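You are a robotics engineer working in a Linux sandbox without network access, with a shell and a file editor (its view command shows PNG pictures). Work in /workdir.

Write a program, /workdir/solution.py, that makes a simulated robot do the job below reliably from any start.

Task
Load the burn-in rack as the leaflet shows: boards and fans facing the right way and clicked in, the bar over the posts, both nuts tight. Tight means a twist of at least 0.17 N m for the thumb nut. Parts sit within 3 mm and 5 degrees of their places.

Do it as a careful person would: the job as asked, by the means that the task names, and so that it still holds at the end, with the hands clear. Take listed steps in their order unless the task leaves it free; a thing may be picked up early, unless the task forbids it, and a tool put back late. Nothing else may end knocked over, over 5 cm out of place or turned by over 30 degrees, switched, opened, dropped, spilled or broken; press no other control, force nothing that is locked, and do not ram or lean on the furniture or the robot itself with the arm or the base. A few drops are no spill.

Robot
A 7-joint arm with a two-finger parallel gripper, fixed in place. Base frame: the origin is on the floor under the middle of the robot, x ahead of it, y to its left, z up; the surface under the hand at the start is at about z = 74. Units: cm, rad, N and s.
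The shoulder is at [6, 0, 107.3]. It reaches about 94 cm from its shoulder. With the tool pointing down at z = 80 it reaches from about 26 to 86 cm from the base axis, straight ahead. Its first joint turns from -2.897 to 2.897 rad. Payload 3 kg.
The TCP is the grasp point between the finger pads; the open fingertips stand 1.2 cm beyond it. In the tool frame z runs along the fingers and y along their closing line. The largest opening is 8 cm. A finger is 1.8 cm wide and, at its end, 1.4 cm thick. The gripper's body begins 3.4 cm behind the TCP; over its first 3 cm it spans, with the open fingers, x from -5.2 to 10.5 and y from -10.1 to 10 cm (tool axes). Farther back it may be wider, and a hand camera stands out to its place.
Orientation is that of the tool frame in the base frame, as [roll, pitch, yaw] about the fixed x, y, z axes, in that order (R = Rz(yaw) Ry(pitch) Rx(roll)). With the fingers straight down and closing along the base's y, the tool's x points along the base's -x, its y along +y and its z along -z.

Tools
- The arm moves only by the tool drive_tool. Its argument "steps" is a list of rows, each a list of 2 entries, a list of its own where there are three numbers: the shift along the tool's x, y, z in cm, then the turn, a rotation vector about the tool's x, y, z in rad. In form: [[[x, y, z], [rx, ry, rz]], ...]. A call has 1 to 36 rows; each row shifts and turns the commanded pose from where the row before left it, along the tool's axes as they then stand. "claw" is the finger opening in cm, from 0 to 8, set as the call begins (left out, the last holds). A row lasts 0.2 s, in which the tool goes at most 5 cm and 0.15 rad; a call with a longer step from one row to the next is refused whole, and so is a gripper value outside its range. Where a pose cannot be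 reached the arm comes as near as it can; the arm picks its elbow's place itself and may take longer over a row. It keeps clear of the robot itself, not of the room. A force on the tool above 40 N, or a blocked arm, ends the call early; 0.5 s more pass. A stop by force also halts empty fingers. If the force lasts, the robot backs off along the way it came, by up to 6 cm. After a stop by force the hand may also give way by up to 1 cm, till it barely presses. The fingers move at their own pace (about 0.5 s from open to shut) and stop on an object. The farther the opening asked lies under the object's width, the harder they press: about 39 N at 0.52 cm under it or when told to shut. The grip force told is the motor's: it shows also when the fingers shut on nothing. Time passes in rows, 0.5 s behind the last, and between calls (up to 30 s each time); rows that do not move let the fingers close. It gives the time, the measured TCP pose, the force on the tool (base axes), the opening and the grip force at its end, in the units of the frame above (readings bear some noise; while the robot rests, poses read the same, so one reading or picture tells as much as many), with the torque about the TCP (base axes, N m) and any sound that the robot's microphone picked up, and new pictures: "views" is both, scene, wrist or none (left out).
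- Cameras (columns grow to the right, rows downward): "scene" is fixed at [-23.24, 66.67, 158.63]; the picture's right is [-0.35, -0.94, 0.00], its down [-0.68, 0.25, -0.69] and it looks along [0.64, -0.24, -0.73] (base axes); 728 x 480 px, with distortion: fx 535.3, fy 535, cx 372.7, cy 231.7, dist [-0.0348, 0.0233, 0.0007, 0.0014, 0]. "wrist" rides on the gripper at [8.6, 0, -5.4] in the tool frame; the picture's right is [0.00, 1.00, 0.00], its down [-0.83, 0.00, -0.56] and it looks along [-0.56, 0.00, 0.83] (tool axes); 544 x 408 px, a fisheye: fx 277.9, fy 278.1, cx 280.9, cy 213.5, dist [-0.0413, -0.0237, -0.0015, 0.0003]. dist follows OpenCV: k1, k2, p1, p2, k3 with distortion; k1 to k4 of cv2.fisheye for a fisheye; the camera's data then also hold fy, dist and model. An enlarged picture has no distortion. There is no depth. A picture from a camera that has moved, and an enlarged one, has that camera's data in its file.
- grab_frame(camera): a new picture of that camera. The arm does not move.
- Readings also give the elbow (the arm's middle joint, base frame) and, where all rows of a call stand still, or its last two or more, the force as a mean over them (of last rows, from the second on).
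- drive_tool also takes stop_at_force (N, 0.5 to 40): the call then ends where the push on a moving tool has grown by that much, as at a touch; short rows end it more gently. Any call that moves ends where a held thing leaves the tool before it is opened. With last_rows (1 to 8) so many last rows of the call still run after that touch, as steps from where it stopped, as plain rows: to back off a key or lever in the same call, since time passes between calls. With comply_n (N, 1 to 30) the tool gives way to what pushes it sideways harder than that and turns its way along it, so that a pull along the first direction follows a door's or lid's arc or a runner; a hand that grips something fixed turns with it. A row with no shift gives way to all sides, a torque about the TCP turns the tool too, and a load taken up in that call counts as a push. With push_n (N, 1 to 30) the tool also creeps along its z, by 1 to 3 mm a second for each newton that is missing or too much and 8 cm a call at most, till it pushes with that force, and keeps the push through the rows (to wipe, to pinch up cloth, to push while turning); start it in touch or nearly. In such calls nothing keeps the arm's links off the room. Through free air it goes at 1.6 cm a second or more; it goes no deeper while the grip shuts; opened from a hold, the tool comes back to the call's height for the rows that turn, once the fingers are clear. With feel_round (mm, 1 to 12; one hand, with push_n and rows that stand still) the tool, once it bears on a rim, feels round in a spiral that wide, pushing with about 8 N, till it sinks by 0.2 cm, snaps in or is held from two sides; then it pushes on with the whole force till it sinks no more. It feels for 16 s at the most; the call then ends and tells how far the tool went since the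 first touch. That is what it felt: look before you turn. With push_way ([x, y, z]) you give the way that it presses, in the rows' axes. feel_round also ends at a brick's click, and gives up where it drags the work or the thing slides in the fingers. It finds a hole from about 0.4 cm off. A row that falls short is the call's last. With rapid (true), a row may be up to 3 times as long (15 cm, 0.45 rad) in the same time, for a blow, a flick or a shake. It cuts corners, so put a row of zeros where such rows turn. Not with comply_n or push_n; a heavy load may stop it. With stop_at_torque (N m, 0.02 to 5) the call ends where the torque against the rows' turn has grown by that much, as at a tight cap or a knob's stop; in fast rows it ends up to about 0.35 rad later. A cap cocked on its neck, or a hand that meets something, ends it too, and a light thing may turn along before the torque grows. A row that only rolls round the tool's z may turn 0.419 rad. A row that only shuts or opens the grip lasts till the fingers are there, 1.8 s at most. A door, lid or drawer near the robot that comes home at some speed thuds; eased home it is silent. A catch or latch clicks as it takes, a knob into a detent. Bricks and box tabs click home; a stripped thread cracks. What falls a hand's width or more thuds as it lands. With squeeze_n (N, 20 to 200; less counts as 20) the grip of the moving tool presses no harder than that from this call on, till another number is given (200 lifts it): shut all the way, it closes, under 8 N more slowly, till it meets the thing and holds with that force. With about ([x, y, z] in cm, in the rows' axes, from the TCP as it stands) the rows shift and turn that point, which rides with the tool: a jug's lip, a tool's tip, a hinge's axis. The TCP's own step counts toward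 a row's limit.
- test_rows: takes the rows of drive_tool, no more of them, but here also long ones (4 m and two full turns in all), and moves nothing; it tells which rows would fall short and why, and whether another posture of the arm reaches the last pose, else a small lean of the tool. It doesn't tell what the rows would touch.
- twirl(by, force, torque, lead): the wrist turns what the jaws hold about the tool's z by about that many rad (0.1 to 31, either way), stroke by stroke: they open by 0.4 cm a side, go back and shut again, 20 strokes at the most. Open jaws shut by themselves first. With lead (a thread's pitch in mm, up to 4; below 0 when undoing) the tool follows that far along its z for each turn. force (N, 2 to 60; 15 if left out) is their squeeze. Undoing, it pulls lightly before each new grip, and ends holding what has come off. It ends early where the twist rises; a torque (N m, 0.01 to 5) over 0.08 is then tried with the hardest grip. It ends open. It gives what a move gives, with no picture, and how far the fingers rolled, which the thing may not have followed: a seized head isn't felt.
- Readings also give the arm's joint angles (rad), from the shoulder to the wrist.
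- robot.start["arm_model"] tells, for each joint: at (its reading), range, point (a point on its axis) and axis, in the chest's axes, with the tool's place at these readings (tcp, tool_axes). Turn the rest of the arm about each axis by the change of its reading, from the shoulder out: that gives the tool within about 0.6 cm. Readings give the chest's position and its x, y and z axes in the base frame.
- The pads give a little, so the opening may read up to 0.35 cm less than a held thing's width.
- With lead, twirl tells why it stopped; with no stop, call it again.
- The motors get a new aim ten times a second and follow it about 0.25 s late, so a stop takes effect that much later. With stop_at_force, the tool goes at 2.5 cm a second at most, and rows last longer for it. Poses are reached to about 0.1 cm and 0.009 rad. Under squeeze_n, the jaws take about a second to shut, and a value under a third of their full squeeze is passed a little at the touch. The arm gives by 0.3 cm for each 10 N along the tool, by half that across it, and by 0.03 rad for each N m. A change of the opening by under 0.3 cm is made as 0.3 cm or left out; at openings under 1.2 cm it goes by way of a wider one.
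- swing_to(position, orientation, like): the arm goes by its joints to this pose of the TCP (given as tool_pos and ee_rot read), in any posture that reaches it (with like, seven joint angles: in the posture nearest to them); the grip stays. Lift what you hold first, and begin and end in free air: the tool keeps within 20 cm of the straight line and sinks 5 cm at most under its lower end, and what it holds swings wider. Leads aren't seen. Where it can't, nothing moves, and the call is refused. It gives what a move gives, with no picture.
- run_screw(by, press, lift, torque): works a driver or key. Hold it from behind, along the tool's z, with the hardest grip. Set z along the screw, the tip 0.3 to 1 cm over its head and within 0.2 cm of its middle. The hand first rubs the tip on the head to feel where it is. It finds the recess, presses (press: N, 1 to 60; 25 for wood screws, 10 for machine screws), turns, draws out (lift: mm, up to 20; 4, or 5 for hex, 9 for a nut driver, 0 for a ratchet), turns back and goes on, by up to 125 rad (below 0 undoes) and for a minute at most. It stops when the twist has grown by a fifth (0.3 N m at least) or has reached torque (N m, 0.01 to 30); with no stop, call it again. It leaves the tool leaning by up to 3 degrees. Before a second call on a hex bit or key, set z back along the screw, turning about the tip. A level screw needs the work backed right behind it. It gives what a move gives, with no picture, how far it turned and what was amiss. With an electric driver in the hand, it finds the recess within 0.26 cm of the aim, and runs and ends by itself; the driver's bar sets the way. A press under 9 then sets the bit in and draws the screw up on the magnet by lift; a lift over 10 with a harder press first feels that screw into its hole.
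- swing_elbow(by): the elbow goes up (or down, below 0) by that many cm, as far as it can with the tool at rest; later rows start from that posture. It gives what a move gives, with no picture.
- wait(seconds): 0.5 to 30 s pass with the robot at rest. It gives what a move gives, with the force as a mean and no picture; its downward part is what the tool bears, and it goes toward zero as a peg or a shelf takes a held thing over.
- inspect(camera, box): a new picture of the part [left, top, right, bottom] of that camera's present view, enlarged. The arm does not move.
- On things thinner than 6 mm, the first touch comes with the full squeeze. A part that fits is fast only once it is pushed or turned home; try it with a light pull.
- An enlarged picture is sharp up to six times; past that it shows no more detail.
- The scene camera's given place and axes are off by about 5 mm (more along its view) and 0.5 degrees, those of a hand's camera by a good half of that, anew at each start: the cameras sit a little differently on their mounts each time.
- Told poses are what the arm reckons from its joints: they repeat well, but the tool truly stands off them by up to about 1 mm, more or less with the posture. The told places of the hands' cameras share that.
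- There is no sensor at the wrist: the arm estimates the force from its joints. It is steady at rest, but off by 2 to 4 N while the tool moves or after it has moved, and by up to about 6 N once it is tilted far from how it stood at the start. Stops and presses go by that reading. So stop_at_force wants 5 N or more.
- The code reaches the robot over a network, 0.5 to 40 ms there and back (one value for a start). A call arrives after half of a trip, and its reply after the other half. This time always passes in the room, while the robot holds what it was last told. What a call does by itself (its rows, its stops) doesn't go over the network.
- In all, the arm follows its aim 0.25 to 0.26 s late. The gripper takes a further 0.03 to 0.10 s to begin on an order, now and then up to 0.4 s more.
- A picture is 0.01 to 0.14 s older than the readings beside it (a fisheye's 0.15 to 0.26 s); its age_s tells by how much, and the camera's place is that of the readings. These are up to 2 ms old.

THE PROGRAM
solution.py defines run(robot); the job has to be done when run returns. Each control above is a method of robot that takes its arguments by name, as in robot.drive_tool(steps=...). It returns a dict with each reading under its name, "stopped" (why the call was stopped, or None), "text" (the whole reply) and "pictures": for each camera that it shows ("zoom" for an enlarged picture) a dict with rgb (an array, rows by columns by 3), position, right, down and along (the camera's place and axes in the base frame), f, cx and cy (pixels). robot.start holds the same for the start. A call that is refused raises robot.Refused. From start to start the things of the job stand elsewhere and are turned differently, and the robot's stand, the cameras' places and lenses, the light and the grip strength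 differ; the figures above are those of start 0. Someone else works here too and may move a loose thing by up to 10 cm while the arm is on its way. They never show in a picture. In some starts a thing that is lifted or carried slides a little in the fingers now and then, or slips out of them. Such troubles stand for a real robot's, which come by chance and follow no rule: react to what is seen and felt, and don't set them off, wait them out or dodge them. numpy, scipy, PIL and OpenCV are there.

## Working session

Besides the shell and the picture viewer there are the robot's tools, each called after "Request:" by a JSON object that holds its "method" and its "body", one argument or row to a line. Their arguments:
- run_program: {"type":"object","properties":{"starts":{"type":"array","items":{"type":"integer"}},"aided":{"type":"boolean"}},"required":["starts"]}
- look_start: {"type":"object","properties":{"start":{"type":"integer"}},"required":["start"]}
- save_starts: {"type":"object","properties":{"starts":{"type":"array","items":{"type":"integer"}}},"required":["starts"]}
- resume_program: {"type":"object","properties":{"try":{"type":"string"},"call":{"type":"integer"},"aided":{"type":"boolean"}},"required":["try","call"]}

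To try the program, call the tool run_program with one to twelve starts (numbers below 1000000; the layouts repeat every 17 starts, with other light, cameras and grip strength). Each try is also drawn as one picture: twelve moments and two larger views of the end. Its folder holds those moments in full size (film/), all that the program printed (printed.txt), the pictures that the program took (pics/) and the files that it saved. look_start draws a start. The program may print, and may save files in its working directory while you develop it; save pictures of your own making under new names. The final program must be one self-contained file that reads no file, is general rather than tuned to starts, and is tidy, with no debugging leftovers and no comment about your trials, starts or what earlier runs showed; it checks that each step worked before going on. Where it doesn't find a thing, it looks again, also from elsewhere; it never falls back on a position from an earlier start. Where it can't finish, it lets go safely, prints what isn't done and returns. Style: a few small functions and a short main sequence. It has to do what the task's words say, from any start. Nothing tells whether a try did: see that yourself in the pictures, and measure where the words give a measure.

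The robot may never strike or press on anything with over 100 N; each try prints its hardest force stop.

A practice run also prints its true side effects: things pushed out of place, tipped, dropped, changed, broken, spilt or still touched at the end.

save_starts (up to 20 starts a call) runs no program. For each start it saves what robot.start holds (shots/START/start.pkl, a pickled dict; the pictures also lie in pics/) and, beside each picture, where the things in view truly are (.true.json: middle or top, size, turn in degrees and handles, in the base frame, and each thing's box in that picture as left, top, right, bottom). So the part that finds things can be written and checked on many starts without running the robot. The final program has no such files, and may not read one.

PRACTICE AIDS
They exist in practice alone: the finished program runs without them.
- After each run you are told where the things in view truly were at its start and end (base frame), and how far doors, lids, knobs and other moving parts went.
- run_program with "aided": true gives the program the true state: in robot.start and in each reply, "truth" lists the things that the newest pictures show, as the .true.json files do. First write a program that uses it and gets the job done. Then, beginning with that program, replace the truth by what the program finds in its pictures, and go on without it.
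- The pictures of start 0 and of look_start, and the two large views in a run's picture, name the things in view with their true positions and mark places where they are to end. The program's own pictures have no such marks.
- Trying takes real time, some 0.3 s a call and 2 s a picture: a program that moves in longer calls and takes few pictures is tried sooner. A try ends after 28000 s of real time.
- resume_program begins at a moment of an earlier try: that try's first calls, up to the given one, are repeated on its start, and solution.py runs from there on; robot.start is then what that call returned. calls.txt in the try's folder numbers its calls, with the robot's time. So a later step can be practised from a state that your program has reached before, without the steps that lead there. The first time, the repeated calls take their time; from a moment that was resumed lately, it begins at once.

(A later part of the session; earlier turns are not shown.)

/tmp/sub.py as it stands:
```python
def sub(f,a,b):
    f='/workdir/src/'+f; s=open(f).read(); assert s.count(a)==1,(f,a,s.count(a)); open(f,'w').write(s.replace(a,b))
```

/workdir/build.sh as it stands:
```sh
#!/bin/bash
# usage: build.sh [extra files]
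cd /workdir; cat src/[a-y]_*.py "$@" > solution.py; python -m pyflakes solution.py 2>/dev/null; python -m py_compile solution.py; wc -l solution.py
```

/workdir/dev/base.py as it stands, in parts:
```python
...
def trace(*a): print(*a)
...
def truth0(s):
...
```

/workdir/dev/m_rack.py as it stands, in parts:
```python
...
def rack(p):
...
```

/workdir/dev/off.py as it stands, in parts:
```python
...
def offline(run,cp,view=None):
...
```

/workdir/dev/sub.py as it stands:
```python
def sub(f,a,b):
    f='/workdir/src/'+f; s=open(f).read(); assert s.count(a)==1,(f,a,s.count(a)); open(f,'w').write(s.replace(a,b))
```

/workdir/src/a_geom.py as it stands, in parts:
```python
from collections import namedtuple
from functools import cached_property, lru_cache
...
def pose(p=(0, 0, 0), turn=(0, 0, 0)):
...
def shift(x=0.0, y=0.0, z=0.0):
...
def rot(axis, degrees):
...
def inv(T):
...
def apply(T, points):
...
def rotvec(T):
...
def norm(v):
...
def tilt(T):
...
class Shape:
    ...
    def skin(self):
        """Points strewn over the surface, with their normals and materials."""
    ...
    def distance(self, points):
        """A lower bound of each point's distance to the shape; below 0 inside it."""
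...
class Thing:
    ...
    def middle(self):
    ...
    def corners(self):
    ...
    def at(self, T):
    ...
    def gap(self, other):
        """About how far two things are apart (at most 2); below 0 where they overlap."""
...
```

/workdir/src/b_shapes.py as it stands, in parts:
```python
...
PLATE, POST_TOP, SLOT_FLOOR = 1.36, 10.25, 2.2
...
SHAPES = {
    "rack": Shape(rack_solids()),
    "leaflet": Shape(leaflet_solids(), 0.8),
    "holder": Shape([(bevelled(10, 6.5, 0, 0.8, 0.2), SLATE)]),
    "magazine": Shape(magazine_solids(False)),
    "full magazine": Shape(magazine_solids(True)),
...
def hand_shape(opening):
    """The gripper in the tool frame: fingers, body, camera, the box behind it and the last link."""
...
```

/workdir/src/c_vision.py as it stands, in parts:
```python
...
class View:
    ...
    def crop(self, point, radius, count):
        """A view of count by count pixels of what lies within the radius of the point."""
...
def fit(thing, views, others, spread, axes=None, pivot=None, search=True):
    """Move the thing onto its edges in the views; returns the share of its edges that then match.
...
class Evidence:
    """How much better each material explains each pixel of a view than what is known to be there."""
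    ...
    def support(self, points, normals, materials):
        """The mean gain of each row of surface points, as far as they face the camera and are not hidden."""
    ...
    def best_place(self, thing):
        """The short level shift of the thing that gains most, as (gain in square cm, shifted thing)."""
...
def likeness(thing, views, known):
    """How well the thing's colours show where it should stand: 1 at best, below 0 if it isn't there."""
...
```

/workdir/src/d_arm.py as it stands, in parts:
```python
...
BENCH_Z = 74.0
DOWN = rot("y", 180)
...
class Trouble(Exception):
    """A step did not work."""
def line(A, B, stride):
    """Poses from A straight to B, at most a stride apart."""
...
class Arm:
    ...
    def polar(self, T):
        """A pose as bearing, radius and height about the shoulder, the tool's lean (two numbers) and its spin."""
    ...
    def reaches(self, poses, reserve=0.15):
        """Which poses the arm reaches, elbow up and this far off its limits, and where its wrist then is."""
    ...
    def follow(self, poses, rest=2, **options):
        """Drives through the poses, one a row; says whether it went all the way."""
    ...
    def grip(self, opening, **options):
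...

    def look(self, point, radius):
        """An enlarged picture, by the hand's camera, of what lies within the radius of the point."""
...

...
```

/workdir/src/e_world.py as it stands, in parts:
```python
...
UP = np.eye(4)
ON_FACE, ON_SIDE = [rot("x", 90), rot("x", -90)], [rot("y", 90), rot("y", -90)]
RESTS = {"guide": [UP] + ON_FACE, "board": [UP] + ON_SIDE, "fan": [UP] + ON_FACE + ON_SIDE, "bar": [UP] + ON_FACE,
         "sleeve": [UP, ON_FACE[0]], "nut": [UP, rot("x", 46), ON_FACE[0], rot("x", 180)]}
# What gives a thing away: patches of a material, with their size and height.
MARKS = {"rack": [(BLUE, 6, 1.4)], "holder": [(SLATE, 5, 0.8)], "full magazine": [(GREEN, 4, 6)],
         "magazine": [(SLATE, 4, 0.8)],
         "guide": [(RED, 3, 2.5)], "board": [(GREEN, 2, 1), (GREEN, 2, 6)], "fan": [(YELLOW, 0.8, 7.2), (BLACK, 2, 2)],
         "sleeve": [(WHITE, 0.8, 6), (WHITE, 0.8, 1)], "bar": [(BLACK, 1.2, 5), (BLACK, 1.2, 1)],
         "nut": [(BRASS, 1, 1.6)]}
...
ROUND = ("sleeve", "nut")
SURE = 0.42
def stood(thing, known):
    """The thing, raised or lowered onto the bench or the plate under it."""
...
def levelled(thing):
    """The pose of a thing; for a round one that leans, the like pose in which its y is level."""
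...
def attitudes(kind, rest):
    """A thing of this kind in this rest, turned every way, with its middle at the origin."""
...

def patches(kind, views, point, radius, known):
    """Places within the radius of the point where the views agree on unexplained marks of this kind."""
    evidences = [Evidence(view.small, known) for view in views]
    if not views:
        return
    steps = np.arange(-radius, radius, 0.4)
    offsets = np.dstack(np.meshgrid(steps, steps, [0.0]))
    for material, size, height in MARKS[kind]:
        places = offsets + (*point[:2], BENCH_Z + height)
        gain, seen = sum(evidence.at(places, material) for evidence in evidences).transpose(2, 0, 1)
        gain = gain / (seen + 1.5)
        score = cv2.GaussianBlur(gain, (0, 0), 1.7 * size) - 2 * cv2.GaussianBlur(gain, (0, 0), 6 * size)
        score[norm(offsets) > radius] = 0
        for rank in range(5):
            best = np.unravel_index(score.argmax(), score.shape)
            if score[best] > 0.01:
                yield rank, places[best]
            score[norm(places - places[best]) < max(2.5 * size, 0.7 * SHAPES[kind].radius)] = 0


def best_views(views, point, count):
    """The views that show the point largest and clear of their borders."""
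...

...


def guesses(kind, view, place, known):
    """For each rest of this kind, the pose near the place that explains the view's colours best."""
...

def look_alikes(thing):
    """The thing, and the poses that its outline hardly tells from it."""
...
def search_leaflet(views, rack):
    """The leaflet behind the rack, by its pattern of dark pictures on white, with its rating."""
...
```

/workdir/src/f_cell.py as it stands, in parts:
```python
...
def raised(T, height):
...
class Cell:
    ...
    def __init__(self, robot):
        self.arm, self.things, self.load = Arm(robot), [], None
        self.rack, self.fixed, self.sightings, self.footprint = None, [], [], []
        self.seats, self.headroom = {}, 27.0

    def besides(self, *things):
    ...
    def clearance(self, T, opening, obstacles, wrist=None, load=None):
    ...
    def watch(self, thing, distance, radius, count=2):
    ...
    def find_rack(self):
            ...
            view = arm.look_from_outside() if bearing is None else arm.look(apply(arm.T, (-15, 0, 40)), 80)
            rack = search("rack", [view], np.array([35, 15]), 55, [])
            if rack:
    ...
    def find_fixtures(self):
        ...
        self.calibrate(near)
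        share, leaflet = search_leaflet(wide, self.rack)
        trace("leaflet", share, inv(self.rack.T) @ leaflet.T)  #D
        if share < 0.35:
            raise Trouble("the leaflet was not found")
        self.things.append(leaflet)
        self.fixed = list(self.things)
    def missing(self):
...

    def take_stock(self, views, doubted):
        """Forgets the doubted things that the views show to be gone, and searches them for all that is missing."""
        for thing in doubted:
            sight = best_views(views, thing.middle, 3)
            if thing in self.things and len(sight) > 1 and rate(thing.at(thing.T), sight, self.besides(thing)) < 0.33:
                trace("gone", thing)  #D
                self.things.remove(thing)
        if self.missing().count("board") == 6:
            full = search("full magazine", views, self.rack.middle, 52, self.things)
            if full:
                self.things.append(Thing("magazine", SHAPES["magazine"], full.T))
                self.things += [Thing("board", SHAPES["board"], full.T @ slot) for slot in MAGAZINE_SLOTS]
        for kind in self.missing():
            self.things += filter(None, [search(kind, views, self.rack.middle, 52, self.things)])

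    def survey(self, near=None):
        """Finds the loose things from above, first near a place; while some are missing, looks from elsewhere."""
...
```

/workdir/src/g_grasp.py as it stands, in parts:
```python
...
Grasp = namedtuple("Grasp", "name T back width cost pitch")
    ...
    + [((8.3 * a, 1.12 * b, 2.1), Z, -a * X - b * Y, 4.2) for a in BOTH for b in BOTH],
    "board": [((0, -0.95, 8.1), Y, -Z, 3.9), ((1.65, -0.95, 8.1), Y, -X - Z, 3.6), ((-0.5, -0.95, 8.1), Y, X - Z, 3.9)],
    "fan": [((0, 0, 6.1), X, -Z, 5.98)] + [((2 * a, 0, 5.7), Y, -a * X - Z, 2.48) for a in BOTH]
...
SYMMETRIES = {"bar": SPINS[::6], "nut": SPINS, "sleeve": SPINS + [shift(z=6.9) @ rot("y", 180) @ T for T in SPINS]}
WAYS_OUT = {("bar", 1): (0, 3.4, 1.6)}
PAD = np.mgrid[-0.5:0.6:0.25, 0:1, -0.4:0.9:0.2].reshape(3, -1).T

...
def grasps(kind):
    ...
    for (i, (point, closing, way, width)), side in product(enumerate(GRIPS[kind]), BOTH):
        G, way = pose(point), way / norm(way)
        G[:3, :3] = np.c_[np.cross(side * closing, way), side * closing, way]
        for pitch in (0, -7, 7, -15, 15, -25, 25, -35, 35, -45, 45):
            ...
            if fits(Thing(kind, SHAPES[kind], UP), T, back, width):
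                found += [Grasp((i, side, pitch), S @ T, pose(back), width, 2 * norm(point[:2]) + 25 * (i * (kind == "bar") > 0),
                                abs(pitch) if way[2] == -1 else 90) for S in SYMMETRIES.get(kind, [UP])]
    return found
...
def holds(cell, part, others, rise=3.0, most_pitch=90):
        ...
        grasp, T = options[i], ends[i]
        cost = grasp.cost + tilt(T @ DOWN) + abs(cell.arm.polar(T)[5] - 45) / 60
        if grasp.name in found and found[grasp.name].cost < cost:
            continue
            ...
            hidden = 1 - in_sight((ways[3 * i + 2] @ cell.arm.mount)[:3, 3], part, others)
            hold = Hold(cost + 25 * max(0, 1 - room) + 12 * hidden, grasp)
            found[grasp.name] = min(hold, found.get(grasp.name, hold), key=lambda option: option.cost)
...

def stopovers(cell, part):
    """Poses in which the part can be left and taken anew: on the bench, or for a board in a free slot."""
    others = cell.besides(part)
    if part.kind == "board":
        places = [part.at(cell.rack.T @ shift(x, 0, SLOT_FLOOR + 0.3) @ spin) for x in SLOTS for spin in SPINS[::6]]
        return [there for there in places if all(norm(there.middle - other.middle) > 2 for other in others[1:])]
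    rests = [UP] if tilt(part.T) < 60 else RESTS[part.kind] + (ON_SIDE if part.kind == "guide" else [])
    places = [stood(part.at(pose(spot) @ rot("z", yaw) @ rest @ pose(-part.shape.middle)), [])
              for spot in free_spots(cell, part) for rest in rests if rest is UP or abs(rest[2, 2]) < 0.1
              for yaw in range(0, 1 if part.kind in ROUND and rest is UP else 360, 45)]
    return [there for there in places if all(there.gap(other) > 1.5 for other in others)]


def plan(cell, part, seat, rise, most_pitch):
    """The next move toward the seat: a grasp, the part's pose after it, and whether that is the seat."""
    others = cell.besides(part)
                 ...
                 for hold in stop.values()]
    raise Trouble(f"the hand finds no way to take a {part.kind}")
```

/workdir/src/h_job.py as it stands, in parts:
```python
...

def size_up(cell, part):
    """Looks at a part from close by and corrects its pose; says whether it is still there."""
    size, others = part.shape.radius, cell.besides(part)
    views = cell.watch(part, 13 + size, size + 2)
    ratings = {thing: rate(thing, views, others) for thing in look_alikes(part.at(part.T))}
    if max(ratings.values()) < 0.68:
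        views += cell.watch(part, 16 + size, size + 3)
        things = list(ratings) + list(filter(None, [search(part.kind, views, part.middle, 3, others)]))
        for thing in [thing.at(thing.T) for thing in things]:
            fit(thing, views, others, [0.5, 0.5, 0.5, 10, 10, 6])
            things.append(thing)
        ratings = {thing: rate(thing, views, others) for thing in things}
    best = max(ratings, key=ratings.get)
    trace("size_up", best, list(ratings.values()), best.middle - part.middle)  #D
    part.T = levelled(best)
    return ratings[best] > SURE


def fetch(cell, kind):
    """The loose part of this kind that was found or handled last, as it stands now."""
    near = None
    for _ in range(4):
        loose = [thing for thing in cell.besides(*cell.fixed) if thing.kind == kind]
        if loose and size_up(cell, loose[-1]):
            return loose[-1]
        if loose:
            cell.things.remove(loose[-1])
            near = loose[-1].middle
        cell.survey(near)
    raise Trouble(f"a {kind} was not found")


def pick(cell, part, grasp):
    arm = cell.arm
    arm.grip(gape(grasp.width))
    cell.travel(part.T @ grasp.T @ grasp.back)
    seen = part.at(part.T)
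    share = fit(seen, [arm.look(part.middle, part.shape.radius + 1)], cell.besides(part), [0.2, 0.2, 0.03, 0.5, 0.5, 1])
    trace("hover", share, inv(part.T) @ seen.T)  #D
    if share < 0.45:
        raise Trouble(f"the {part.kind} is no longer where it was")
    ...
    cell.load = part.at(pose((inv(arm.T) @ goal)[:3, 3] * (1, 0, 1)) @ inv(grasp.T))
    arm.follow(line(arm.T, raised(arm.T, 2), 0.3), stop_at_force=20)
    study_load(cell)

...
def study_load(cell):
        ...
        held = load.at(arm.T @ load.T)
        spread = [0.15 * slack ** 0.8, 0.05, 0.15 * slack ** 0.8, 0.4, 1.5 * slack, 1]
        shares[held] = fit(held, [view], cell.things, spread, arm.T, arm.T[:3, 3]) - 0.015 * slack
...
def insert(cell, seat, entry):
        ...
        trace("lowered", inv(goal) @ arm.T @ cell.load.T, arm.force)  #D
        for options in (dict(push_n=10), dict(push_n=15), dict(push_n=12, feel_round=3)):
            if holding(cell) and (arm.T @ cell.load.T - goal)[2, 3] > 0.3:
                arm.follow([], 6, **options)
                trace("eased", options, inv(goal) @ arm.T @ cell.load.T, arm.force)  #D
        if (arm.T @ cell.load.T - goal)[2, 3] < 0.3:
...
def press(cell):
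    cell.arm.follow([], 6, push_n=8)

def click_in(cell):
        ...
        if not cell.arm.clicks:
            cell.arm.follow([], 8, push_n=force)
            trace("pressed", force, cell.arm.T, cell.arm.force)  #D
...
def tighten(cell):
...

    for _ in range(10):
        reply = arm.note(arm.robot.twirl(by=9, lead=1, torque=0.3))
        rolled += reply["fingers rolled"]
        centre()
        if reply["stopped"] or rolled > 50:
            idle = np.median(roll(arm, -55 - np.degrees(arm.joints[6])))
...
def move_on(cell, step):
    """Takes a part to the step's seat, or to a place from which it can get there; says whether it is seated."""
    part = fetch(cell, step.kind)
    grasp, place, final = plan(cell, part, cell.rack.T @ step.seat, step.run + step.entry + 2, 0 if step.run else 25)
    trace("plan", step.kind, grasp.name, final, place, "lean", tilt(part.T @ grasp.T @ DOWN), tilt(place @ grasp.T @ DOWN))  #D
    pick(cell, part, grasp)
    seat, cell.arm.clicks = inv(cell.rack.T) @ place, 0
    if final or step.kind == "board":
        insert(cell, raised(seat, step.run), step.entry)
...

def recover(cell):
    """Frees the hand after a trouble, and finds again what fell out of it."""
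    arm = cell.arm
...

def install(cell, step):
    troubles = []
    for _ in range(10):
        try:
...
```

View /workdir/start0/pics/000_scene.png

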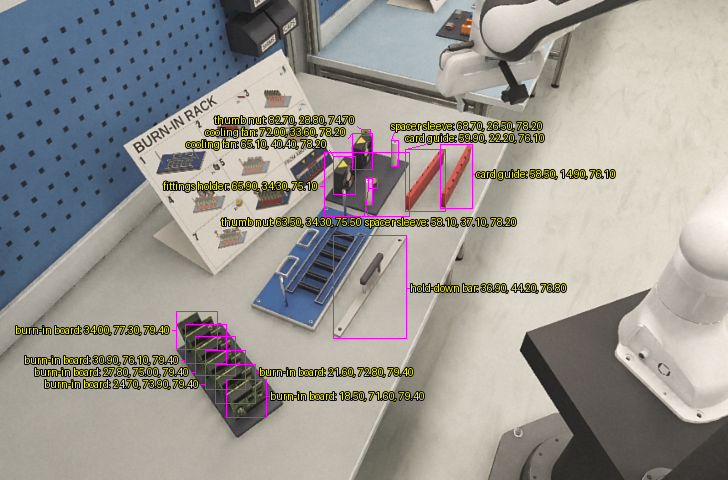

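```bash
cd /workdir && cp -r src /tmp/src_bak1 && cat > /tmp/ed.py <<'EOF'
exec(open('/workdir/dev/sub.py').read())
s=open('/workdir/src/e_world.py').read()
a=s.index('def guesses('); b=s.index('def look_alikes(')
s=s[:a]+'''def resting(kind, views, place, known):
    """Guesses at a thing near the place: for each of its rests, the pose that explains the colours best."""
    shape, looks = SHAPES[kind], {}
    for view in views[:2]:
        evidence = Evidence(view.crop(place, 1.9 * shape.radius, 80), known)
        for rest in RESTS.get(kind, [UP]):
            places = [evidence.best_place(stood(Thing(kind, shape, pose(place) @ attitude), known))
                      for attitude in attitudes(kind, rest)]
            best = max(places, key=lambda option: option[0])[1]
            best = stood(evidence.best_place(stood(best, known))[1], known)
            looks[best] = likeness(best, views, known)
    rests = {tuple(thing.T[2, :3].round(1)): thing for thing in sorted(looks, key=looks.get)
             if looks[thing] > max(-0.15, max(looks.values()) - 0.25)}
    return [thing for first in rests.values() for thing in look_alikes(first)]


def scatter(shape, evidences, place):
    """Poses of the shape near the place, turned any way, that draw most support from the views; the best first."""
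    (points, normals, materials), radius, rng = shape.skin, 3 + shape.radius / 2, np.random.default_rng(0)

    def merit(turns, middles):
        axes = turns.as_matrix().swapaxes(1, 2)
        surface = (points - shape.middle) @ axes + middles[:, None]
        sunk = (BENCH_Z - surface[..., 2].min(1)).clip(0)
        return np.mean([evidence.support(surface, normals @ axes, materials) for evidence in evidences], 0) - 0.1 * sunk

    spots = rng.uniform((-radius, -radius, 0), (radius, radius, 13), (200, 400, 3)) + (*place[:2], BENCH_Z)
    gain, seen = sum(evidence.at(spots, np.bincount(materials).argmax()) for evidence in evidences).reshape(-1, 2).T
    odds, turns = np.float64(gain / (seen + 1)) ** 4 + 1e-12, Rotation.random(12000, rng)
    middles = rng.choice(spots.reshape(-1, 3), len(turns), p=odds / odds.sum())
    middles += turns.apply(shape.middle - rng.choice(points, len(turns)))
    merits = merit(turns, middles)
    for count, width in zip((400, 400, 250, 250, 150, 150, 100, 100), (1, 0.7, 0.5, 0.35, 0.25, 0.15, 0.1, 0.06)):
        best = np.repeat(np.argsort(-merits)[:count], 20)
        steps = rng.normal(size=(len(best), 6)) * width * (np.arange(len(best)) % 20 > 0)[:, None]
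        turns = Rotation.from_rotvec(0.45 * steps[:, 3:]) * turns[best]
        middles = middles[best] + 0.25 * shape.radius * steps[:, :3]
        merits = merit(turns, middles)
        best = merits.reshape(-1, 20).argmax(1) + np.arange(0, len(best), 20)
        turns, middles, merits = turns[best], middles[best], merits[best]
    return [pose(middles[i], turns[i].as_rotvec()) @ pose(-shape.middle) for i in np.argsort(-merits)]


def tumbled(kind, views, place, known):
    """Guesses at a thing near the place that may lie or lean any way."""
    shape, found = SHAPES[kind], []
    for T in scatter(shape, [Evidence(view.crop(place, 3 + 1.5 * shape.radius, 200), known) for view in views], place):
        if all(shape.distance(apply(inv(other.T) @ T, shape.skin[0])).max() > 0.15 * shape.radius for other in found):
            found.append(Thing(kind, shape, T))
    for thing in found[:10]:
        fit(thing, views, known, [0.5, 0.5, 0.5, 6, 6, 6])
    return [thing for thing in found[:10] if upheld(thing, known)]


def upheld(thing, known):
    """Whether the thing neither floats nor is sunk into the bench or another thing."""
    return -0.45 < min([thing.corners[:, 2].min() - BENCH_Z] + [thing.gap(other) for other in known]) < 1.5


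def settled(thing, known):
    """The thing, tipped into the nearest of its rests."""
    ups = [thing.T[:3, :3] @ rest[2, :3] for rest in RESTS[thing.kind]]
    up, about = max(ups, key=lambda direction: direction[2]), pose(thing.middle)
    return stood(thing.at(about @ pose(turn=np.cross(up, (0, 0, 1))) @ inv(about) @ thing.T), known)


def rate(thing, views, known, level=False):
    """Fits the thing to the views; near 1 where both its edges and its colours show, near 0 where it isn't."""
    size = thing.shape.radius
    lean = 0.1 if level else 1 + 8 / size
    share = fit(thing, views, known, [0.2 + 0.06 * size] * 2 + [0.2, lean, lean, 4 + 8 / size])
    return 0.65 * share + 0.35 * likeness(thing, views, known)


def search(kind, views, places, known, enough=0.62):
    """The thing of this kind that shows best near one of the places, or None."""
    ratings = {None: SURE}
    for guess, handicap, count in ((resting, 0, 10), (tumbled, 0.08, 2 * (kind in RESTS))):
        for place in places[:count]:
            sight = best_views(views, place, 3)
            if sight and max(ratings.values()) < enough - handicap:
                ratings.update({thing: rate(thing, sight, known) - handicap for thing in guess(kind, sight, place, known)})
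    trace("search", kind, [f"{ratings[t]:.2f}@{t.middle[0]:.0f},{t.middle[1]:.0f}/{tilt(t.T):.0f}" for t in sorted(ratings, key=ratings.get, reverse=True)[:6] if t])  #D
    return max(ratings, key=ratings.get)


'''+s[b:]
a=s.index('def patches('); b=s.index('def best_views(')
s=s[:a]+'''def patches(kind, views, point, radius, known):
    """Places within the radius of the point where the views agree on unexplained marks of this kind; the best first."""
    evidences, found = [Evidence(view.small, known) for view in views], []
    steps = np.arange(-radius, radius, 0.4)
    offsets = np.dstack(np.meshgrid(steps, steps, [0.0]))
    for material, size, height in MARKS[kind] if views else []:
        places = offsets + (*point[:2], BENCH_Z + height)
        gain, seen = sum(evidence.at(places, material) for evidence in evidences).transpose(2, 0, 1)
        gain = gain / (seen + 1.5)
        score = cv2.GaussianBlur(gain, (0, 0), 1.7 * size) - 2 * cv2.GaussianBlur(gain, (0, 0), 6 * size)
        score[norm(offsets) > radius] = 0
        for rank in range(5):
            best = np.unravel_index(score.argmax(), score.shape)
            if score[best] > 0.01:
                found.append((rank, places[best]))
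            score[norm(places - places[best]) < max(2.5 * size, 0.7 * SHAPES[kind].radius)] = 0
    return [place for _, place in sorted(found, key=lambda patch: patch[0])]


'''+s[b:]
s=s.replace('''"board": [UP] + ON_SIDE, "fan": [UP] + ON_FACE + ON_SIDE, "bar": [UP] + ON_FACE,
         "sleeve": [UP, ON_FACE[0]], "nut"''','''"board": [UP, rot("y", -90), rot("y", 80.5)], "fan": [UP] + ON_FACE + ON_SIDE,
         "bar": [UP] + ON_FACE, "sleeve": [UP, ON_FACE[0]], "nut"''')
open('/workdir/src/e_world.py','w').write(s)
sub('f_cell.py','rack = search("rack", [view], np.array([35, 15]), 55, [])','rack = search("rack", [view], patches("rack", [view], (35, 15), 55, []), [])')
sub('f_cell.py','''        for thing in doubted:
            sight = best_views(views, thing.middle, 3)
            if thing in self.things and len(sight) > 1 and rate(thing.at(thing.T), sight, self.besides(thing)) < 0.33:
                trace("gone", thing)  #D
                self.things.remove(thing)
        if self.missing().count("board") == 6:
            full = search("full magazine", views, self.rack.middle, 52, self.things)
''','''        for thing in doubted:
            seen, sight = thing.at(thing.T), best_views(views, thing.middle, 3)
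            if thing in self.things and len(sight) > 1:
                rating = rate(seen, sight, self.besides(thing))
                if rating < 0.33:
                    trace("gone", thing, rating)  #D
                    self.things.remove(thing)
                elif rating > 0.55 and norm(seen.middle - thing.middle) > 0.3:
                    trace("shifted", thing, seen, rating)  #D
                    thing.T = seen.T
        if self.missing().count("board") == 6:
            full = self.find("full magazine", views)
''')
sub('f_cell.py','filter(None, [search(kind, views, self.rack.middle, 52, self.things)])','filter(None, [self.find(kind, views)])')
sub('f_cell.py','''    def take_stock(''','''    def find(self, kind, views):
        """Searches the views for a thing of this kind, in front of the leaflet and within the arm's reach."""
        places = [place for place in patches(kind, views, self.rack.middle, 52, self.things)
                  if norm((place - self.arm.shoulder)[:2]) < 90 and not any(
                      kind == ghost.kind and norm((place - ghost.middle)[:2]) < ghost.shape.radius for ghost in self.ghosts)]
        return search(kind, views, places, self.things)

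    def take_stock(''')
EOF
python /tmp/ed.py; cat dev/t7.py; python - <<'EOF'
exec(open('/workdir/dev/base.py').read())
for s in range(17):
    T=truth0(s); print(s, max(round(float(norm(t.middle[:2]-(6,0))),1) for t in T), end='; ')
EOF
```

```text
exec(open('/workdir/dev/base.py').read())
cv2.setNumThreads(1)
VERB='-v' in sys.argv
LOG=[]
def trace(*a):
    LOG.append(a[1][:3]+':'+'/'.join(x[2:4] for x in a[2][:2]))
    if VERB: print(*a)
for a in [x for x in sys.argv[1:] if x!='-v']:
    V=load_views(('016' if a=='2' else '015')+'_start'+a); views=V[8:14]; known=list(V[8].things); rack=known[0]; t0=time.time(); times=[]
    for kind in ["full magazine","holder","guide","guide","fan","fan","bar","nut","nut","sleeve","sleeve"]:
        t1=time.time(); t=search(kind,views,rack.middle,52,known); times.append(round(time.time()-t1))
        if t and kind=="full magazine": known+=[Thing("magazine",SHAPES["magazine"],t.T)]+[Thing("board",SHAPES["board"],t.T@s) for s in MAGAZINE_SLOTS]
        elif t: known.append(t)
    TT=truth0(int(a)); out=[]; n={}
    for t in known:
        k=t.kind; C=[x for x in TT if x.kind==k]; n[k]=n.get(k,0)+1
        if not C: continue
        x=min(C,key=lambda x:norm(x.middle-t.middle)); d=norm(x.middle-t.middle)
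        dy=0 if k in ROUND or x.tilt>5 else (heading(x.T[:3,0])-heading(t.T[:3,0])+180)%360-180
        if k in('bar','holder'): dy=(dy+90)%180-90
        if d>.5 or abs(dy)>2 or abs(tilt(t.T)-x.tilt)>5: out.append(f'{k} d{d:.1f} yaw{dy:.0f} tilt{tilt(t.T):.0f}/{x.tilt}')
    miss={k:c-n.get(k,0) for k,c in dict(guide=2,board=6,fan=2,sleeve=2,bar=1,nut=2,holder=1,magazine=1).items() if n.get(k,0)!=c}
    print(a,out,miss,sum(times),*LOG,flush=True); LOG.clear()
0 82.2; 1 76.8; 2 73.1; 3 73.0; 4 72.0; 5 80.4; 6 67.3; 7 76.9; 8 86.4; 9 78.0; 10 71.1; 11 78.4; 12 77.4; 13 87.0; 14 85.0; 15 77.3; 16 79.7; 
```

```bash
cd /workdir && cat > /tmp/ed.py <<'EOF'
exec(open('/workdir/dev/sub.py').read())
sub('f_cell.py','''        places = [place for place in patches(kind, views, self.rack.middle, 52, self.things)
                  if norm((place - self.arm.shoulder)[:2]) < 90 and not any(
                      kind == ghost.kind and norm((place - ghost.middle)[:2]) < ghost.shape.radius for ghost in self.ghosts)]
        return search(kind, views, places, self.things)
''','''        leaflet = inv(self.fixed[1].T)
        places = [place for place in patches(kind, views, self.rack.middle, 52, self.things)
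                  if norm((place - self.arm.shoulder)[:2]) < 92 and not (abs(apply(leaflet, place)[:2] - (0, 12)) < 20).all()
                  and sum(norm((place - ghost.middle)[:2]) < ghost.shape.radius for ghost in self.ghosts) < 2]
        return search(kind, views, places, self.things)
''')
sub('f_cell.py','"""Searches the views for a thing of this kind, in front of the leaflet and within the arm\'s reach."""','"""Searches the views for a thing in reach, but not under the leaflet or where it was twice seen in error."""')
sub('f_cell.py','self.seats, self.headroom = {}, 27.0','self.seats, self.ghosts, self.headroom = {}, [], 27.0')
sub('f_cell.py','self.arm, self.things, self.load = Arm(robot), [], None','self.arm, self.things, self.load, self.grasp = Arm(robot), [], None, None')
# arm: pushes along the vertical
sub('d_arm.py','''    def look(self, point, radius):''','''    def push(self, force, **options):
        """Presses straight down with this force."""
        self.follow([], 8, push_n=force, push_way=(-self.T[2, :3]).tolist(), **options)

    def look(self, point, radius):''')
# grasps
sub('g_grasp.py','''"board": [((0, -0.95, 8.1), Y, -Z, 3.9), ((1.65, -0.95, 8.1), Y, -X - Z, 3.6), ((-0.5, -0.95, 8.1), Y, X - Z, 3.9)],''',
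'''"board": [((x, -0.95, 8.1), Y, -Z, 3.9) for x in (0, -0.5, 0.6)]
    + [((1.65, -0.95, 8.1), Y, -X - Z, 3.6), ((-0.5, -0.95, 8.1), Y, X - Z, 3.9)]
    + [((0.6, y, 8), X, way, 1.36) for y, way in ((-2.1, Y), (0.2, -Y))],''')
sub('g_grasp.py','''        G, way = pose(point), way / norm(way)
''','''        G, way, cost = pose(point), way / norm(way), 2 * norm(point[:2]) + 25 * ((kind, i) in LAST_RESORTS)
''')
sub('g_grasp.py','''                found += [Grasp((i, side, pitch), S @ T, pose(back), width, 2 * norm(point[:2]) + 25 * (i * (kind == "bar") > 0),
                                abs(pitch) if way[2] == -1 else 90) for S in SYMMETRIES.get(kind, [UP])]''','''                found += [Grasp((i, side, pitch), S @ T, pose(back), width, cost, abs(pitch) if way[2] == -1 else 90)
                          for S in SYMMETRIES.get(kind, [UP])]''')
sub('g_grasp.py','''WAYS_OUT = {("bar", 1): (0, 3.4, 1.6)}''','''WAYS_OUT = {("bar", 1): (0, 3.4, 1.6)}
LAST_RESORTS = [("bar", 1), ("bar", 2), ("board", 5), ("board", 6)]''')
sub('g_grasp.py','''            hold = Hold(cost + 25 * max(0, 1 - room) + 12 * hidden, grasp)''','''            room = min(room, cell.clearance(T, grasp.width, others))
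            hold = Hold(cost + 25 * max(0, 1 - room) + 12 * hidden, grasp)''')
s=open('/workdir/src/g_grasp.py').read()
a=s.index('def stopovers('); b=s.index('def plan(')
s=s[:a]+'''def stopovers(cell, part):
    """Poses in which the part can be left and taken anew: on the bench, or for a board in a free slot."""
    others = cell.besides(part)
    rests = [rest for rest in RESTS[part.kind] if tilt(part.T) > 40 and abs(rest[2, 2]) < 0.2]
    rests += {"board": [], "guide": [UP] + ON_SIDE * bool(rests)}.get(part.kind, [UP])
    places = [stood(part.at(pose(spot) @ rot("z", yaw) @ rest @ pose(-part.shape.middle)), [])
              for spot in free_spots(cell, part) for rest in rests
              for yaw in range(0, 1 if part.kind in ROUND and rest is UP else 360, 45)]
    slots = [part.at(cell.rack.T @ shift(x, 0, SLOT_FLOOR + 0.3) @ spin)
             for x in SLOTS for spin in SPINS[::6] if part.kind == "board"]
    return ([there for there in places if all(there.gap(other) > 1.5 for other in others)]
            + [there for there in slots if all(norm(there.middle - other.middle) > 2 for other in others)])


'''+s[b:]
s=s.replace('''    """The next move toward the seat: a grasp, the part's pose after it, and whether that is the seat."""''','''    """The next move toward the seat: a grasp, the part's pose after it (None: any), and whether that is the seat."""''')
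s=s.replace('''    raise Trouble(f"the hand finds no way to take a {part.kind}")''','''    if not here:
        raise Trouble(f"the hand finds no way to take a {part.kind}")
    return min(here.values(), key=lambda hold: hold.cost).grasp, None, False''')
open('/workdir/src/g_grasp.py','w').write(s)

s=open('/workdir/src/h_job.py').read()
a=s.index('def size_up('); b=s.index('def pick(')
s=s[:a]+'''def size_up(cell, part):
    """Looks at a part from close by and corrects its pose; says whether it is still there."""
    size, others = part.shape.radius, cell.besides(part)
    views = cell.watch(part, 13 + size, size + 2)
    ratings = {thing: rate(thing, views, others) for thing in look_alikes(part.at(part.T))}
    if max(ratings.values()) < 0.68:
        views += cell.watch(part, 16 + size, size + 4)
        places = [part.middle] + patches(part.kind, views, part.middle, 3, others)[:1]
        things = list(ratings) + list(filter(None, [search(part.kind, views, places, others, 0.68)]))
        for thing in [thing.at(thing.T) for thing in things]:
            fit(thing, views, others, [0.5, 0.5, 0.5, 10, 10, 6])
            things.append(thing)
        ratings = {thing: rate(thing, views, others) for thing in things}
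    best = max(ratings, key=ratings.get)
    rest = settled(best, others)
    if part.kind != "board" and norm(rotvec(inv(rest.T) @ best.T)) < 0.15:
        ratings[rest] = rate(rest, views, others, level=True) + 0.05
    best = max(ratings, key=ratings.get)
    trace("size_up", best, list(ratings.values()), best.middle - part.middle)  #D
    part.T = levelled(best)
    return ratings[best] > SURE


def fetch(cell, kind):
    """The loose part of this kind that lies in the rack, or else was found or handled last, as it stands now."""
    near, cell.ghosts = None, []
    for _ in range(5):
        loose = [thing for thing in cell.besides(*cell.fixed) if thing.kind == kind]
        loose.sort(key=lambda thing: thing.gap(cell.rack) < 0.3)
        if loose and size_up(cell, loose[-1]):
            return loose[-1]
        if loose:
            cell.things.remove(loose[-1])
            cell.ghosts.append(loose[-1])
            near = loose[-1].middle
        cell.survey(near)
    raise Trouble(f"a {kind} was not found")


'''+s[b:]
open('/workdir/src/h_job.py','w').write(s)
sub('h_job.py','''    arm.follow(line(arm.T, raised(arm.T, 2), 0.3), stop_at_force=20)
    study_load(cell)''','''    if not arm.follow(line(arm.T, raised(arm.T, 2), 0.3), stop_at_force=20) and holding(cell):
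        let_go(cell)
        raise Trouble(f"the {part.kind} is held fast")
    study_load(cell)''')
sub('h_job.py','spread = [0.15 * slack ** 0.8, 0.05, 0.15 * slack ** 0.8, 0.4, 1.5 * slack, 1]','spread = [0.15 * slack ** 0.8, 0.05 * slack ** 0.6, 0.15 * slack ** 0.8, 0.4 * slack ** 0.6, 1.5 * slack, slack ** 0.6]')
sub('h_job.py','''        for options in (dict(push_n=10), dict(push_n=15), dict(push_n=12, feel_round=3)):
            if holding(cell) and (arm.T @ cell.load.T - goal)[2, 3] > 0.3:
                arm.follow([], 6, **options)
                trace("eased", options,''','''        for force, options in ((10, {}), (15, {}), (12, {"feel_round": 3})):
            if holding(cell) and (arm.T @ cell.load.T - goal)[2, 3] > 0.3:
                arm.push(force, **options)
                trace("eased", force,''')
sub('h_job.py','cell.arm.follow([], 6, push_n=8)','cell.arm.push(8)')
sub('h_job.py','cell.arm.follow([], 8, push_n=force)','cell.arm.push(force)')
sub('h_job.py','''    part = fetch(cell, step.kind)
    grasp, place, final''','''    part = fetch(cell, step.kind)
    cell.things.remove(part)
    cell.things.insert(0, part)  # If it can't be taken, another gets its turn.
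    grasp, place, final''')
sub('h_job.py','''"lean", tilt(part.T @ grasp.T @ DOWN), tilt(place @ grasp.T @ DOWN))  #D
    pick(cell, part, grasp)
    seat, cell.arm.clicks = inv(cell.rack.T) @ place, 0
    if final or step.kind == "board":''','''"lean", tilt(part.T @ grasp.T @ DOWN), place is not None and tilt(place @ grasp.T @ DOWN))  #D
    pick(cell, part, grasp)
    if place is None:
        raise Trouble(f"the {step.kind} cannot be turned upright")
    seat, cell.arm.clicks = inv(cell.rack.T) @ place, 0
    if final or (step.kind == "board" and tilt(place) < 5):''')
sub('h_job.py','''    for _ in range(10):
        try:
            if move_on(cell, step):
                return
        except Trouble as trouble:''','''    for _ in range(14):
        try:
            if move_on(cell, step):
                return
        except (Trouble, cell.arm.robot.Refused) as trouble:''')
EOF
python /tmp/ed.py; grep -n "things\[" src/*.py dev/hook.py dev/off.py
```

```text
src/f_cell.py:195:        trace("surveyed", [t for t in self.things[2:] if t not in doubted and t not in self.fixed], "missing", self.missing())  #D
dev/hook.py:40:    cell.things = [Thing(k, SHAPES[k], T) for k, T, _ in d["things"]]; cell.rack = cell.things[0]
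dev/off.py:12:    cell.rack=cell.things[0]
```

```bash
cd /workdir && cat > /tmp/ed.py <<'EOF'
exec(open('/workdir/dev/sub.py').read())
sub('h_job.py','''    cell.things.remove(part)
    cell.things.insert(0, part)  # If it can't be taken, another gets its turn.
''','''    cell.tries[part] += 1
''')
sub('h_job.py','''    pick(cell, part, grasp)
    if place is None''','''    cell.tries[grasp.name] += 1
    pick(cell, part, grasp)
    if place is None''')
sub('h_job.py','loose.sort(key=lambda thing: thing.gap(cell.rack) < 0.3)','loose.sort(key=lambda thing: (thing.gap(cell.rack) < 0.3, -(cell.tries[thing] // 2)))')
sub('h_job.py','"""The loose part of this kind that lies in the rack, or else was found or handled last, as it stands now."""','"""Sizes up a loose part of this kind: one in the rack, else the last one handled, unless it has failed twice."""')
sub('h_job.py','''    troubles = []
''','''    troubles, cell.tries = [], Counter()
''')
sub('a_geom.py','from collections import namedtuple','from collections import Counter, namedtuple')
sub('f_cell.py','self.seats, self.ghosts, self.headroom = {}, [], 27.0','self.seats, self.ghosts, self.tries, self.headroom = {}, [], Counter(), 27.0')
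sub('f_cell.py','self.rack, self.fixed, self.sightings, self.footprint = None, [], [], []','self.rack, self.leaflet, self.fixed, self.sightings, self.footprint = None, None, [], [], []')
sub('f_cell.py','leaflet = inv(self.fixed[1].T)','leaflet = inv(self.leaflet.T)')
sub('f_cell.py','''share, leaflet = search_leaflet(wide, self.rack)
        trace("leaflet", share, inv(self.rack.T) @ leaflet.T)''','''share, self.leaflet = search_leaflet(wide, self.rack)
        trace("leaflet", share, inv(self.rack.T) @ self.leaflet.T)''')
sub('f_cell.py','self.things.append(leaflet)','self.things.append(self.leaflet)')
sub('g_grasp.py','''        cost = grasp.cost + tilt(T @ DOWN) + abs(cell.arm.polar(T)[5] - 45) / 60
''','''        cost = grasp.cost + tilt(T @ DOWN) + abs(cell.arm.polar(T)[5] - 45) / 60 + 15 * (cell.tries[grasp.name] // 2)
''')
s=open('/workdir/src/h_job.py').read()
a=s.index('def recover('); b=s.index('def install(')
s=s[:a]+'''def free_hand(cell):
    """Puts away what the hand holds and draws it out from among the things; returns where it lost a part, if it did."""
    arm = cell.arm
    if holding(cell):
        put_away(cell)
    place, cell.load = cell.load and arm.T[:3, 3], None
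    for _ in range(4):
        if cell.clearance(arm.T, arm.opening, cell.things) < 1 or (place is not None and arm.T[2, 3] < BENCH_Z + 14):
            arm.follow(line(arm.T, arm.T @ shift(z=-3), 0.6), stop_at_force=20)
    return place


'''+s[b:]
s=s.replace('''    troubles, cell.tries = [], Counter()
    for _ in range(14):
        try:
            if move_on(cell, step):
                return
''','''    troubles, cell.tries, lost_at = [], Counter(), None
    for _ in range(14):
        try:
            if lost_at is not None:
                cell.arm.grip(8)
                cell.survey(lost_at)
            lost_at = None
            if move_on(cell, step):
                return
''').replace('''            recover(cell)
''','''            lost_at = free_hand(cell)
''')
open('/workdir/src/h_job.py','w').write(s)
for f in ('hook','off'):
    t=open(f'/workdir/dev/{f}.py').read(); t=t.replace('cell.rack = cell.things[0]','cell.rack, cell.leaflet = cell.things[:2]').replace('cell.rack=cell.things[0]','cell.rack,cell.leaflet=cell.things[:2]').replace('> 3000','> 5500'); open(f'/workdir/dev/{f}.py','w').write(t)
EOF
python /tmp/ed.py; ./build.sh dev/hook.py
cat > dev/t12.py <<'EOF'
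exec(open('/workdir/dev/off.py').read())
# offline planning for a board lying in various ways, with k boards installed
run=sys.argv[1]; rng=np.random.default_rng(1)
for k in map(int,sys.argv[2:]):
    cell,V=offline(run,2+k); mag=[t for t in cell.things if t.kind=='magazine'][0]
    cell.things.remove([t for t in cell.things if t.kind=='board' and t not in cell.fixed][-1]); base=list(cell.things)
    for trial in range(4):
        rest=RESTS['board'][1+trial%2]
        while True:
            part=stood(Thing('board',SHAPES['board'],pose(mag.middle+rng.uniform(-12,12,3))@rot('z',rng.uniform(0,360))@rest@pose(-SHAPES['board'].middle)),[])
            if min(part.gap(o) for o in base)>0: break
        cell.things=base+[part]; out=[]; t0=time.time()
        for _ in range(5):
            try: g,place,final=plan(cell,part,cell.rack.T@JOB[2+k].seat,5.4,25)
            except Trouble as e: out.append(str(e)); break
            if place is None: out.append((g.name,None)); break
            out.append(f'{g.name} lean {tilt(part.T@g.T@DOWN):.0f}->{tilt(place@g.T@DOWN):.0f} tilt {tilt(place):.0f} at {(inv(cell.rack.T)@place)[:2,3].round(0)}'); part.T=place
            if final: break
        print(k,trial,f'{time.time()-t0:.0f}s',out,flush=True)
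EOF
python dev/t12.py 027_start0 0 3 5
```

```text
1627 solution.py
0 0 1s ['the hand finds no way to take a board']
0 1 1s ['the hand finds no way to take a board']
0 2 1s ['the hand finds no way to take a board']
0 3 0s ['the hand finds no way to take a board']
3 0 0s ['the hand finds no way to take a board']
3 1 0s ['the hand finds no way to take a board']
3 2 27s ['(3, -1, -45) lean 0->0 tilt 90 at [ 38. -18.]', '(3, -1, 0) lean 45->45 tilt 0 at [2. 0.]', '(0, -1, 0) lean 0->0 tilt 0 at [2. 0.]']
3 3 0s ['the hand finds no way to take a board']
5 0 0s ['the hand finds no way to take a board']
5 1 0s ['the hand finds no way to take a board']
5 2 0s ['the hand finds no way to take a board']
5 3 6s [((4, -1, 15), None)]
```

```bash
cd /workdir && cat > /tmp/t.py <<'EOF'
exec(open('/workdir/dev/off.py').read())
print([g.name for g in grasps('board') if g.name[1]==1]); print([g.name for g in grasps('board') if g.name[1]==-1])
for run in ('027_start0','027_start7'):
  rng=np.random.default_rng(1)
  for k in (0,5):
    cell,V=offline(run,2+k); mag=[t for t in cell.things if t.kind=='magazine'][0]
    cell.things.remove([t for t in cell.things if t.kind=='board' and t not in cell.fixed][-1]); base=list(cell.things)
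    for trial in range(6):
        rest=RESTS['board'][1+trial%2]
        while True:
            part=stood(Thing('board',SHAPES['board'],pose(mag.middle+rng.uniform(-12,12,3))@rot('z',rng.uniform(0,360))@rest@pose(-SHAPES['board'].middle)),[])
            if min(part.gap(o) for o in base)>0: break
        out=[]
        for g in grasps('board'):
            T=part.T@g.T
            if T[2,2]<-0.55 and abs(T[2,1])<.45:
                w,wr=cell.arm.reaches([T,T@g.back,raised(T,3)])
                h=Thing('hand',hand_shape(gape(g.width)),T); o=min(base,key=h.gap)
                out.append((w.all(),round(float(cell.clearance(T,gape(g.width),base,wr[0])),2),g.name,o.kind))
        print(k,trial,round(norm(part.middle[:2]-(6,0))),(inv(mag.T)@part.T)[:2,3].round(0),len(out),sorted(out,reverse=True)[:2])
EOF
python /tmp/t.py | sed 's/np.True_/T/g; s/np.False_/F/g'
```

```text
[(0, 1, 0), (0, 1, -7), (0, 1, 7), (0, 1, -15), (0, 1, 15), (0, 1, -25), (0, 1, 25), (0, 1, -35), (0, 1, 35), (0, 1, -45), (0, 1, 45), (1, 1, 0), (1, 1, -7), (1, 1, 7), (1, 1, -15), (1, 1, 15), (1, 1, -25), (1, 1, 25), (1, 1, -35), (1, 1, 35), (1, 1, -45), (1, 1, 45), (2, 1, -7), (2, 1, 7), (2, 1, -15), (2, 1, 15), (2, 1, -25), (2, 1, 25), (2, 1, -35), (2, 1, 35), (2, 1, -45), (2, 1, 45), (3, 1, 0), (3, 1, -7), (3, 1, 7), (3, 1, -15), (3, 1, 15), (3, 1, -25), (3, 1, 25), (3, 1, -35), (3, 1, 35), (3, 1, -45), (3, 1, 45), (4, 1, 0), (4, 1, -7), (4, 1, 7), (4, 1, -15), (4, 1, 15), (4, 1, -25), (4, 1, 25), (4, 1, -35), (4, 1, 35), (4, 1, 45), (5, 1, 0), (5, 1, -7), (5, 1, 7), (5, 1, -15), (5, 1, 15), (5, 1, -25), (5, 1, 25), (5, 1, -35), (5, 1, 35), (5, 1, -45), (6, 1, 0), (6, 1, -7), (6, 1, 7), (6, 1, 15), (6, 1, 25), (6, 1, 35), (6, 1, 45)]
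[(0, -1, 0), (0, -1, -7), (0, -1, 7), (0, -1, -15), (0, -1, 15), (0, -1, -25), (0, -1, 25), (0, -1, -35), (0, -1, 35), (0, -1, -45), (0, -1, 45), (1, -1, 0), (1, -1, -7), (1, -1, 7), (1, -1, -15), (1, -1, 15), (1, -1, -25), (1, -1, 25), (1, -1, -35), (1, -1, 35), (1, -1, -45), (1, -1, 45), (2, -1, -7), (2, -1, 7), (2, -1, -15), (2, -1, 15), (2, -1, -25), (2, -1, 25), (2, -1, -35), (2, -1, 35), (2, -1, -45), (2, -1, 45), (3, -1, 0), (3, -1, -7), (3, -1, 7), (3, -1, -15), (3, -1, 15), (3, -1, -25), (3, -1, 25), (3, -1, -35), (3, -1, 35), (3, -1, -45), (3, -1, 45), (4, -1, 0), (4, -1, -7), (4, -1, 7), (4, -1, -15), (4, -1, 15), (4, -1, -25), (4, -1, 25), (4, -1, -35), (4, -1, 35), (4, -1, -45), (5, -1, 0), (5, -1, -7), (5, -1, 7), (5, -1, -15), (5, -1, 15), (5, -1, -25), (5, -1, 25), (5, -1, -35), (5, -1, 35), (5, -1, 45), (6, -1, 0), (6, -1, -7), (6, -1, 7), (6, -1, -15), (6, -1, -25), (6, -1, -35), (6, -1, -45)]
0 0 88 [-8. -7.] 26 [(F, -0.16, (3, 1, 15), 'board'), (F, -2.46, (0, -1, -45), 'magazine')]
0 1 67 [-2. 12.] 32 [(T, -0.91, (2, 1, -25), 'board'), (T, -1.01, (0, 1, -25), 'board')]
0 2 87 [ -0. -15.] 26 [(T, -2.08, (1, -1, -35), 'board'), (T, -2.09, (0, -1, -35), 'board')]
0 3 83 [  5. -15.] 32 [(T, -1.36, (4, -1, 25), 'board'), (T, -2.55, (4, -1, 15), 'board')]
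0 4 83 [ -0. -10.] 26 [(T, -0.26, (3, -1, 7), 'magazine'), (T, -0.47, (3, -1, 0), 'board')]
0 5 90 [-15.  -6.] 32 [(F, -1.7, (4, 1, -25), 'board'), (F, -1.7, (4, -1, 25), 'board')]
5 0 65 [9. 7.] 26 [(T, 0.53, (3, -1, -45), 'rack'), (T, 0.39, (3, -1, -35), 'rack')]
5 1 84 [ -0. -14.] 32 [(T, 0.42, (4, 1, 7), 'magazine'), (T, 0.41, (4, 1, 0), 'magazine')]
5 2 88 [ 2. -8.] 26 [(F, 0.39, (3, 1, 35), 'rack'), (F, 0.39, (3, -1, -35), 'rack')]
5 3 87 [ 1. -9.] 32 [(F, 0.41, (4, -1, 25), 'rack'), (F, -0.2, (4, -1, 35), 'rack')]
5 4 86 [  8. -14.] 26 [(F, 0.29, (3, 1, 25), 'rack'), (F, 0.29, (3, -1, -25), 'rack')]
5 5 88 [ -3. -15.] 32 [(T, 0.47, (4, -1, 15), 'magazine'), (T, -0.29, (4, -1, 7), 'magazine')]
0 0 78 [-11. -11.] 26 [(T, 0.29, (3, 1, 25), 'board'), (T, 0.29, (3, -1, -25), 'board')]
0 1 67 [  8. -13.] 32 [(T, -2.75, (4, 1, -35), 'board'), (T, -2.75, (4, -1, 35), 'board')]
0 2 75 [ 1. -8.] 26 [(T, 0.53, (3, -1, -45), 'rack'), (F, 0.53, (3, 1, 45), 'rack')]
0 3 74 [  1. -12.] 32 [(T, -2.77, (4, 1, -25), 'board'), (T, -2.77, (4, -1, 25), 'board')]
0 4 71 [-5. 13.] 26 [(T, -1.58, (3, 1, 45), 'board'), (T, -1.58, (3, -1, -45), 'board')]
0 5 70 [ -3. -11.] 32 [(T, -2.2, (4, 1, -25), 'board'), (T, -2.2, (4, -1, 25), 'board')]
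5 0 66 [ 0. -8.] 26 [(T, 0.53, (3, 1, 45), 'magazine'), (T, 0.53, (3, -1, -45), 'magazine')]
5 1 76 [ -9. -10.] 32 [(T, -0.01, (4, 1, -35), 'magazine'), (T, -0.01, (4, -1, 35), 'magazine')]
5 2 79 [ -9. -16.] 26 [(T, 0.53, (3, 1, 45), 'magazine'), (T, 0.39, (3, 1, 35), 'magazine')]
5 3 66 [ 9. -7.] 32 [(T, 0.7, (4, 1, -35), 'rack'), (T, 0.57, (4, 1, -25), 'rack')]
5 4 78 [ -4. -16.] 26 [(F, 0.53, (3, 1, 45), 'magazine'), (F, 0.53, (3, -1, -45), 'magazine')]
5 5 72 [  4. -11.] 32 [(T, 0.04, (4, 1, -35), 'magazine'), (T, 0.04, (4, -1, 35), 'magazine')]
```

```bash
cd /workdir && cat > /tmp/ed.py <<'EOF'
exec(open('/workdir/dev/sub.py').read())
sub('g_grasp.py','''for y, way in ((-2.1, Y), (0.2, -Y))],''','''for y, way in ((-2.1, Y), (0.2, -Y))] + [((1.55, -0.95, 8.05), Z, -X, 1.7)],''')
sub('g_grasp.py','("board", 5), ("board", 6)]','("board", 5), ("board", 6), ("board", 7)]')
EOF
python /tmp/ed.py; ./build.sh dev/hook.py; timeout 500 python dev/t12.py 027_start7 5
```

```text
1627 solution.py
5 0 13s ['(3, -1, 7) lean 52->38 tilt 0 at [7. 0.]', '(0, -1, 0) lean 0->0 tilt 0 at [ 8. -0.]']
5 1 1s ['the hand finds no way to take a board']
5 2 24s ['(3, -1, -45) lean 0->0 tilt 90 at [ 37. -17.]', '(3, -1, 7) lean 52->38 tilt 0 at [7. 0.]', '(0, -1, 0) lean 0->0 tilt 0 at [ 8. -0.]']
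5 3 0s ['the hand finds no way to take a board']
```

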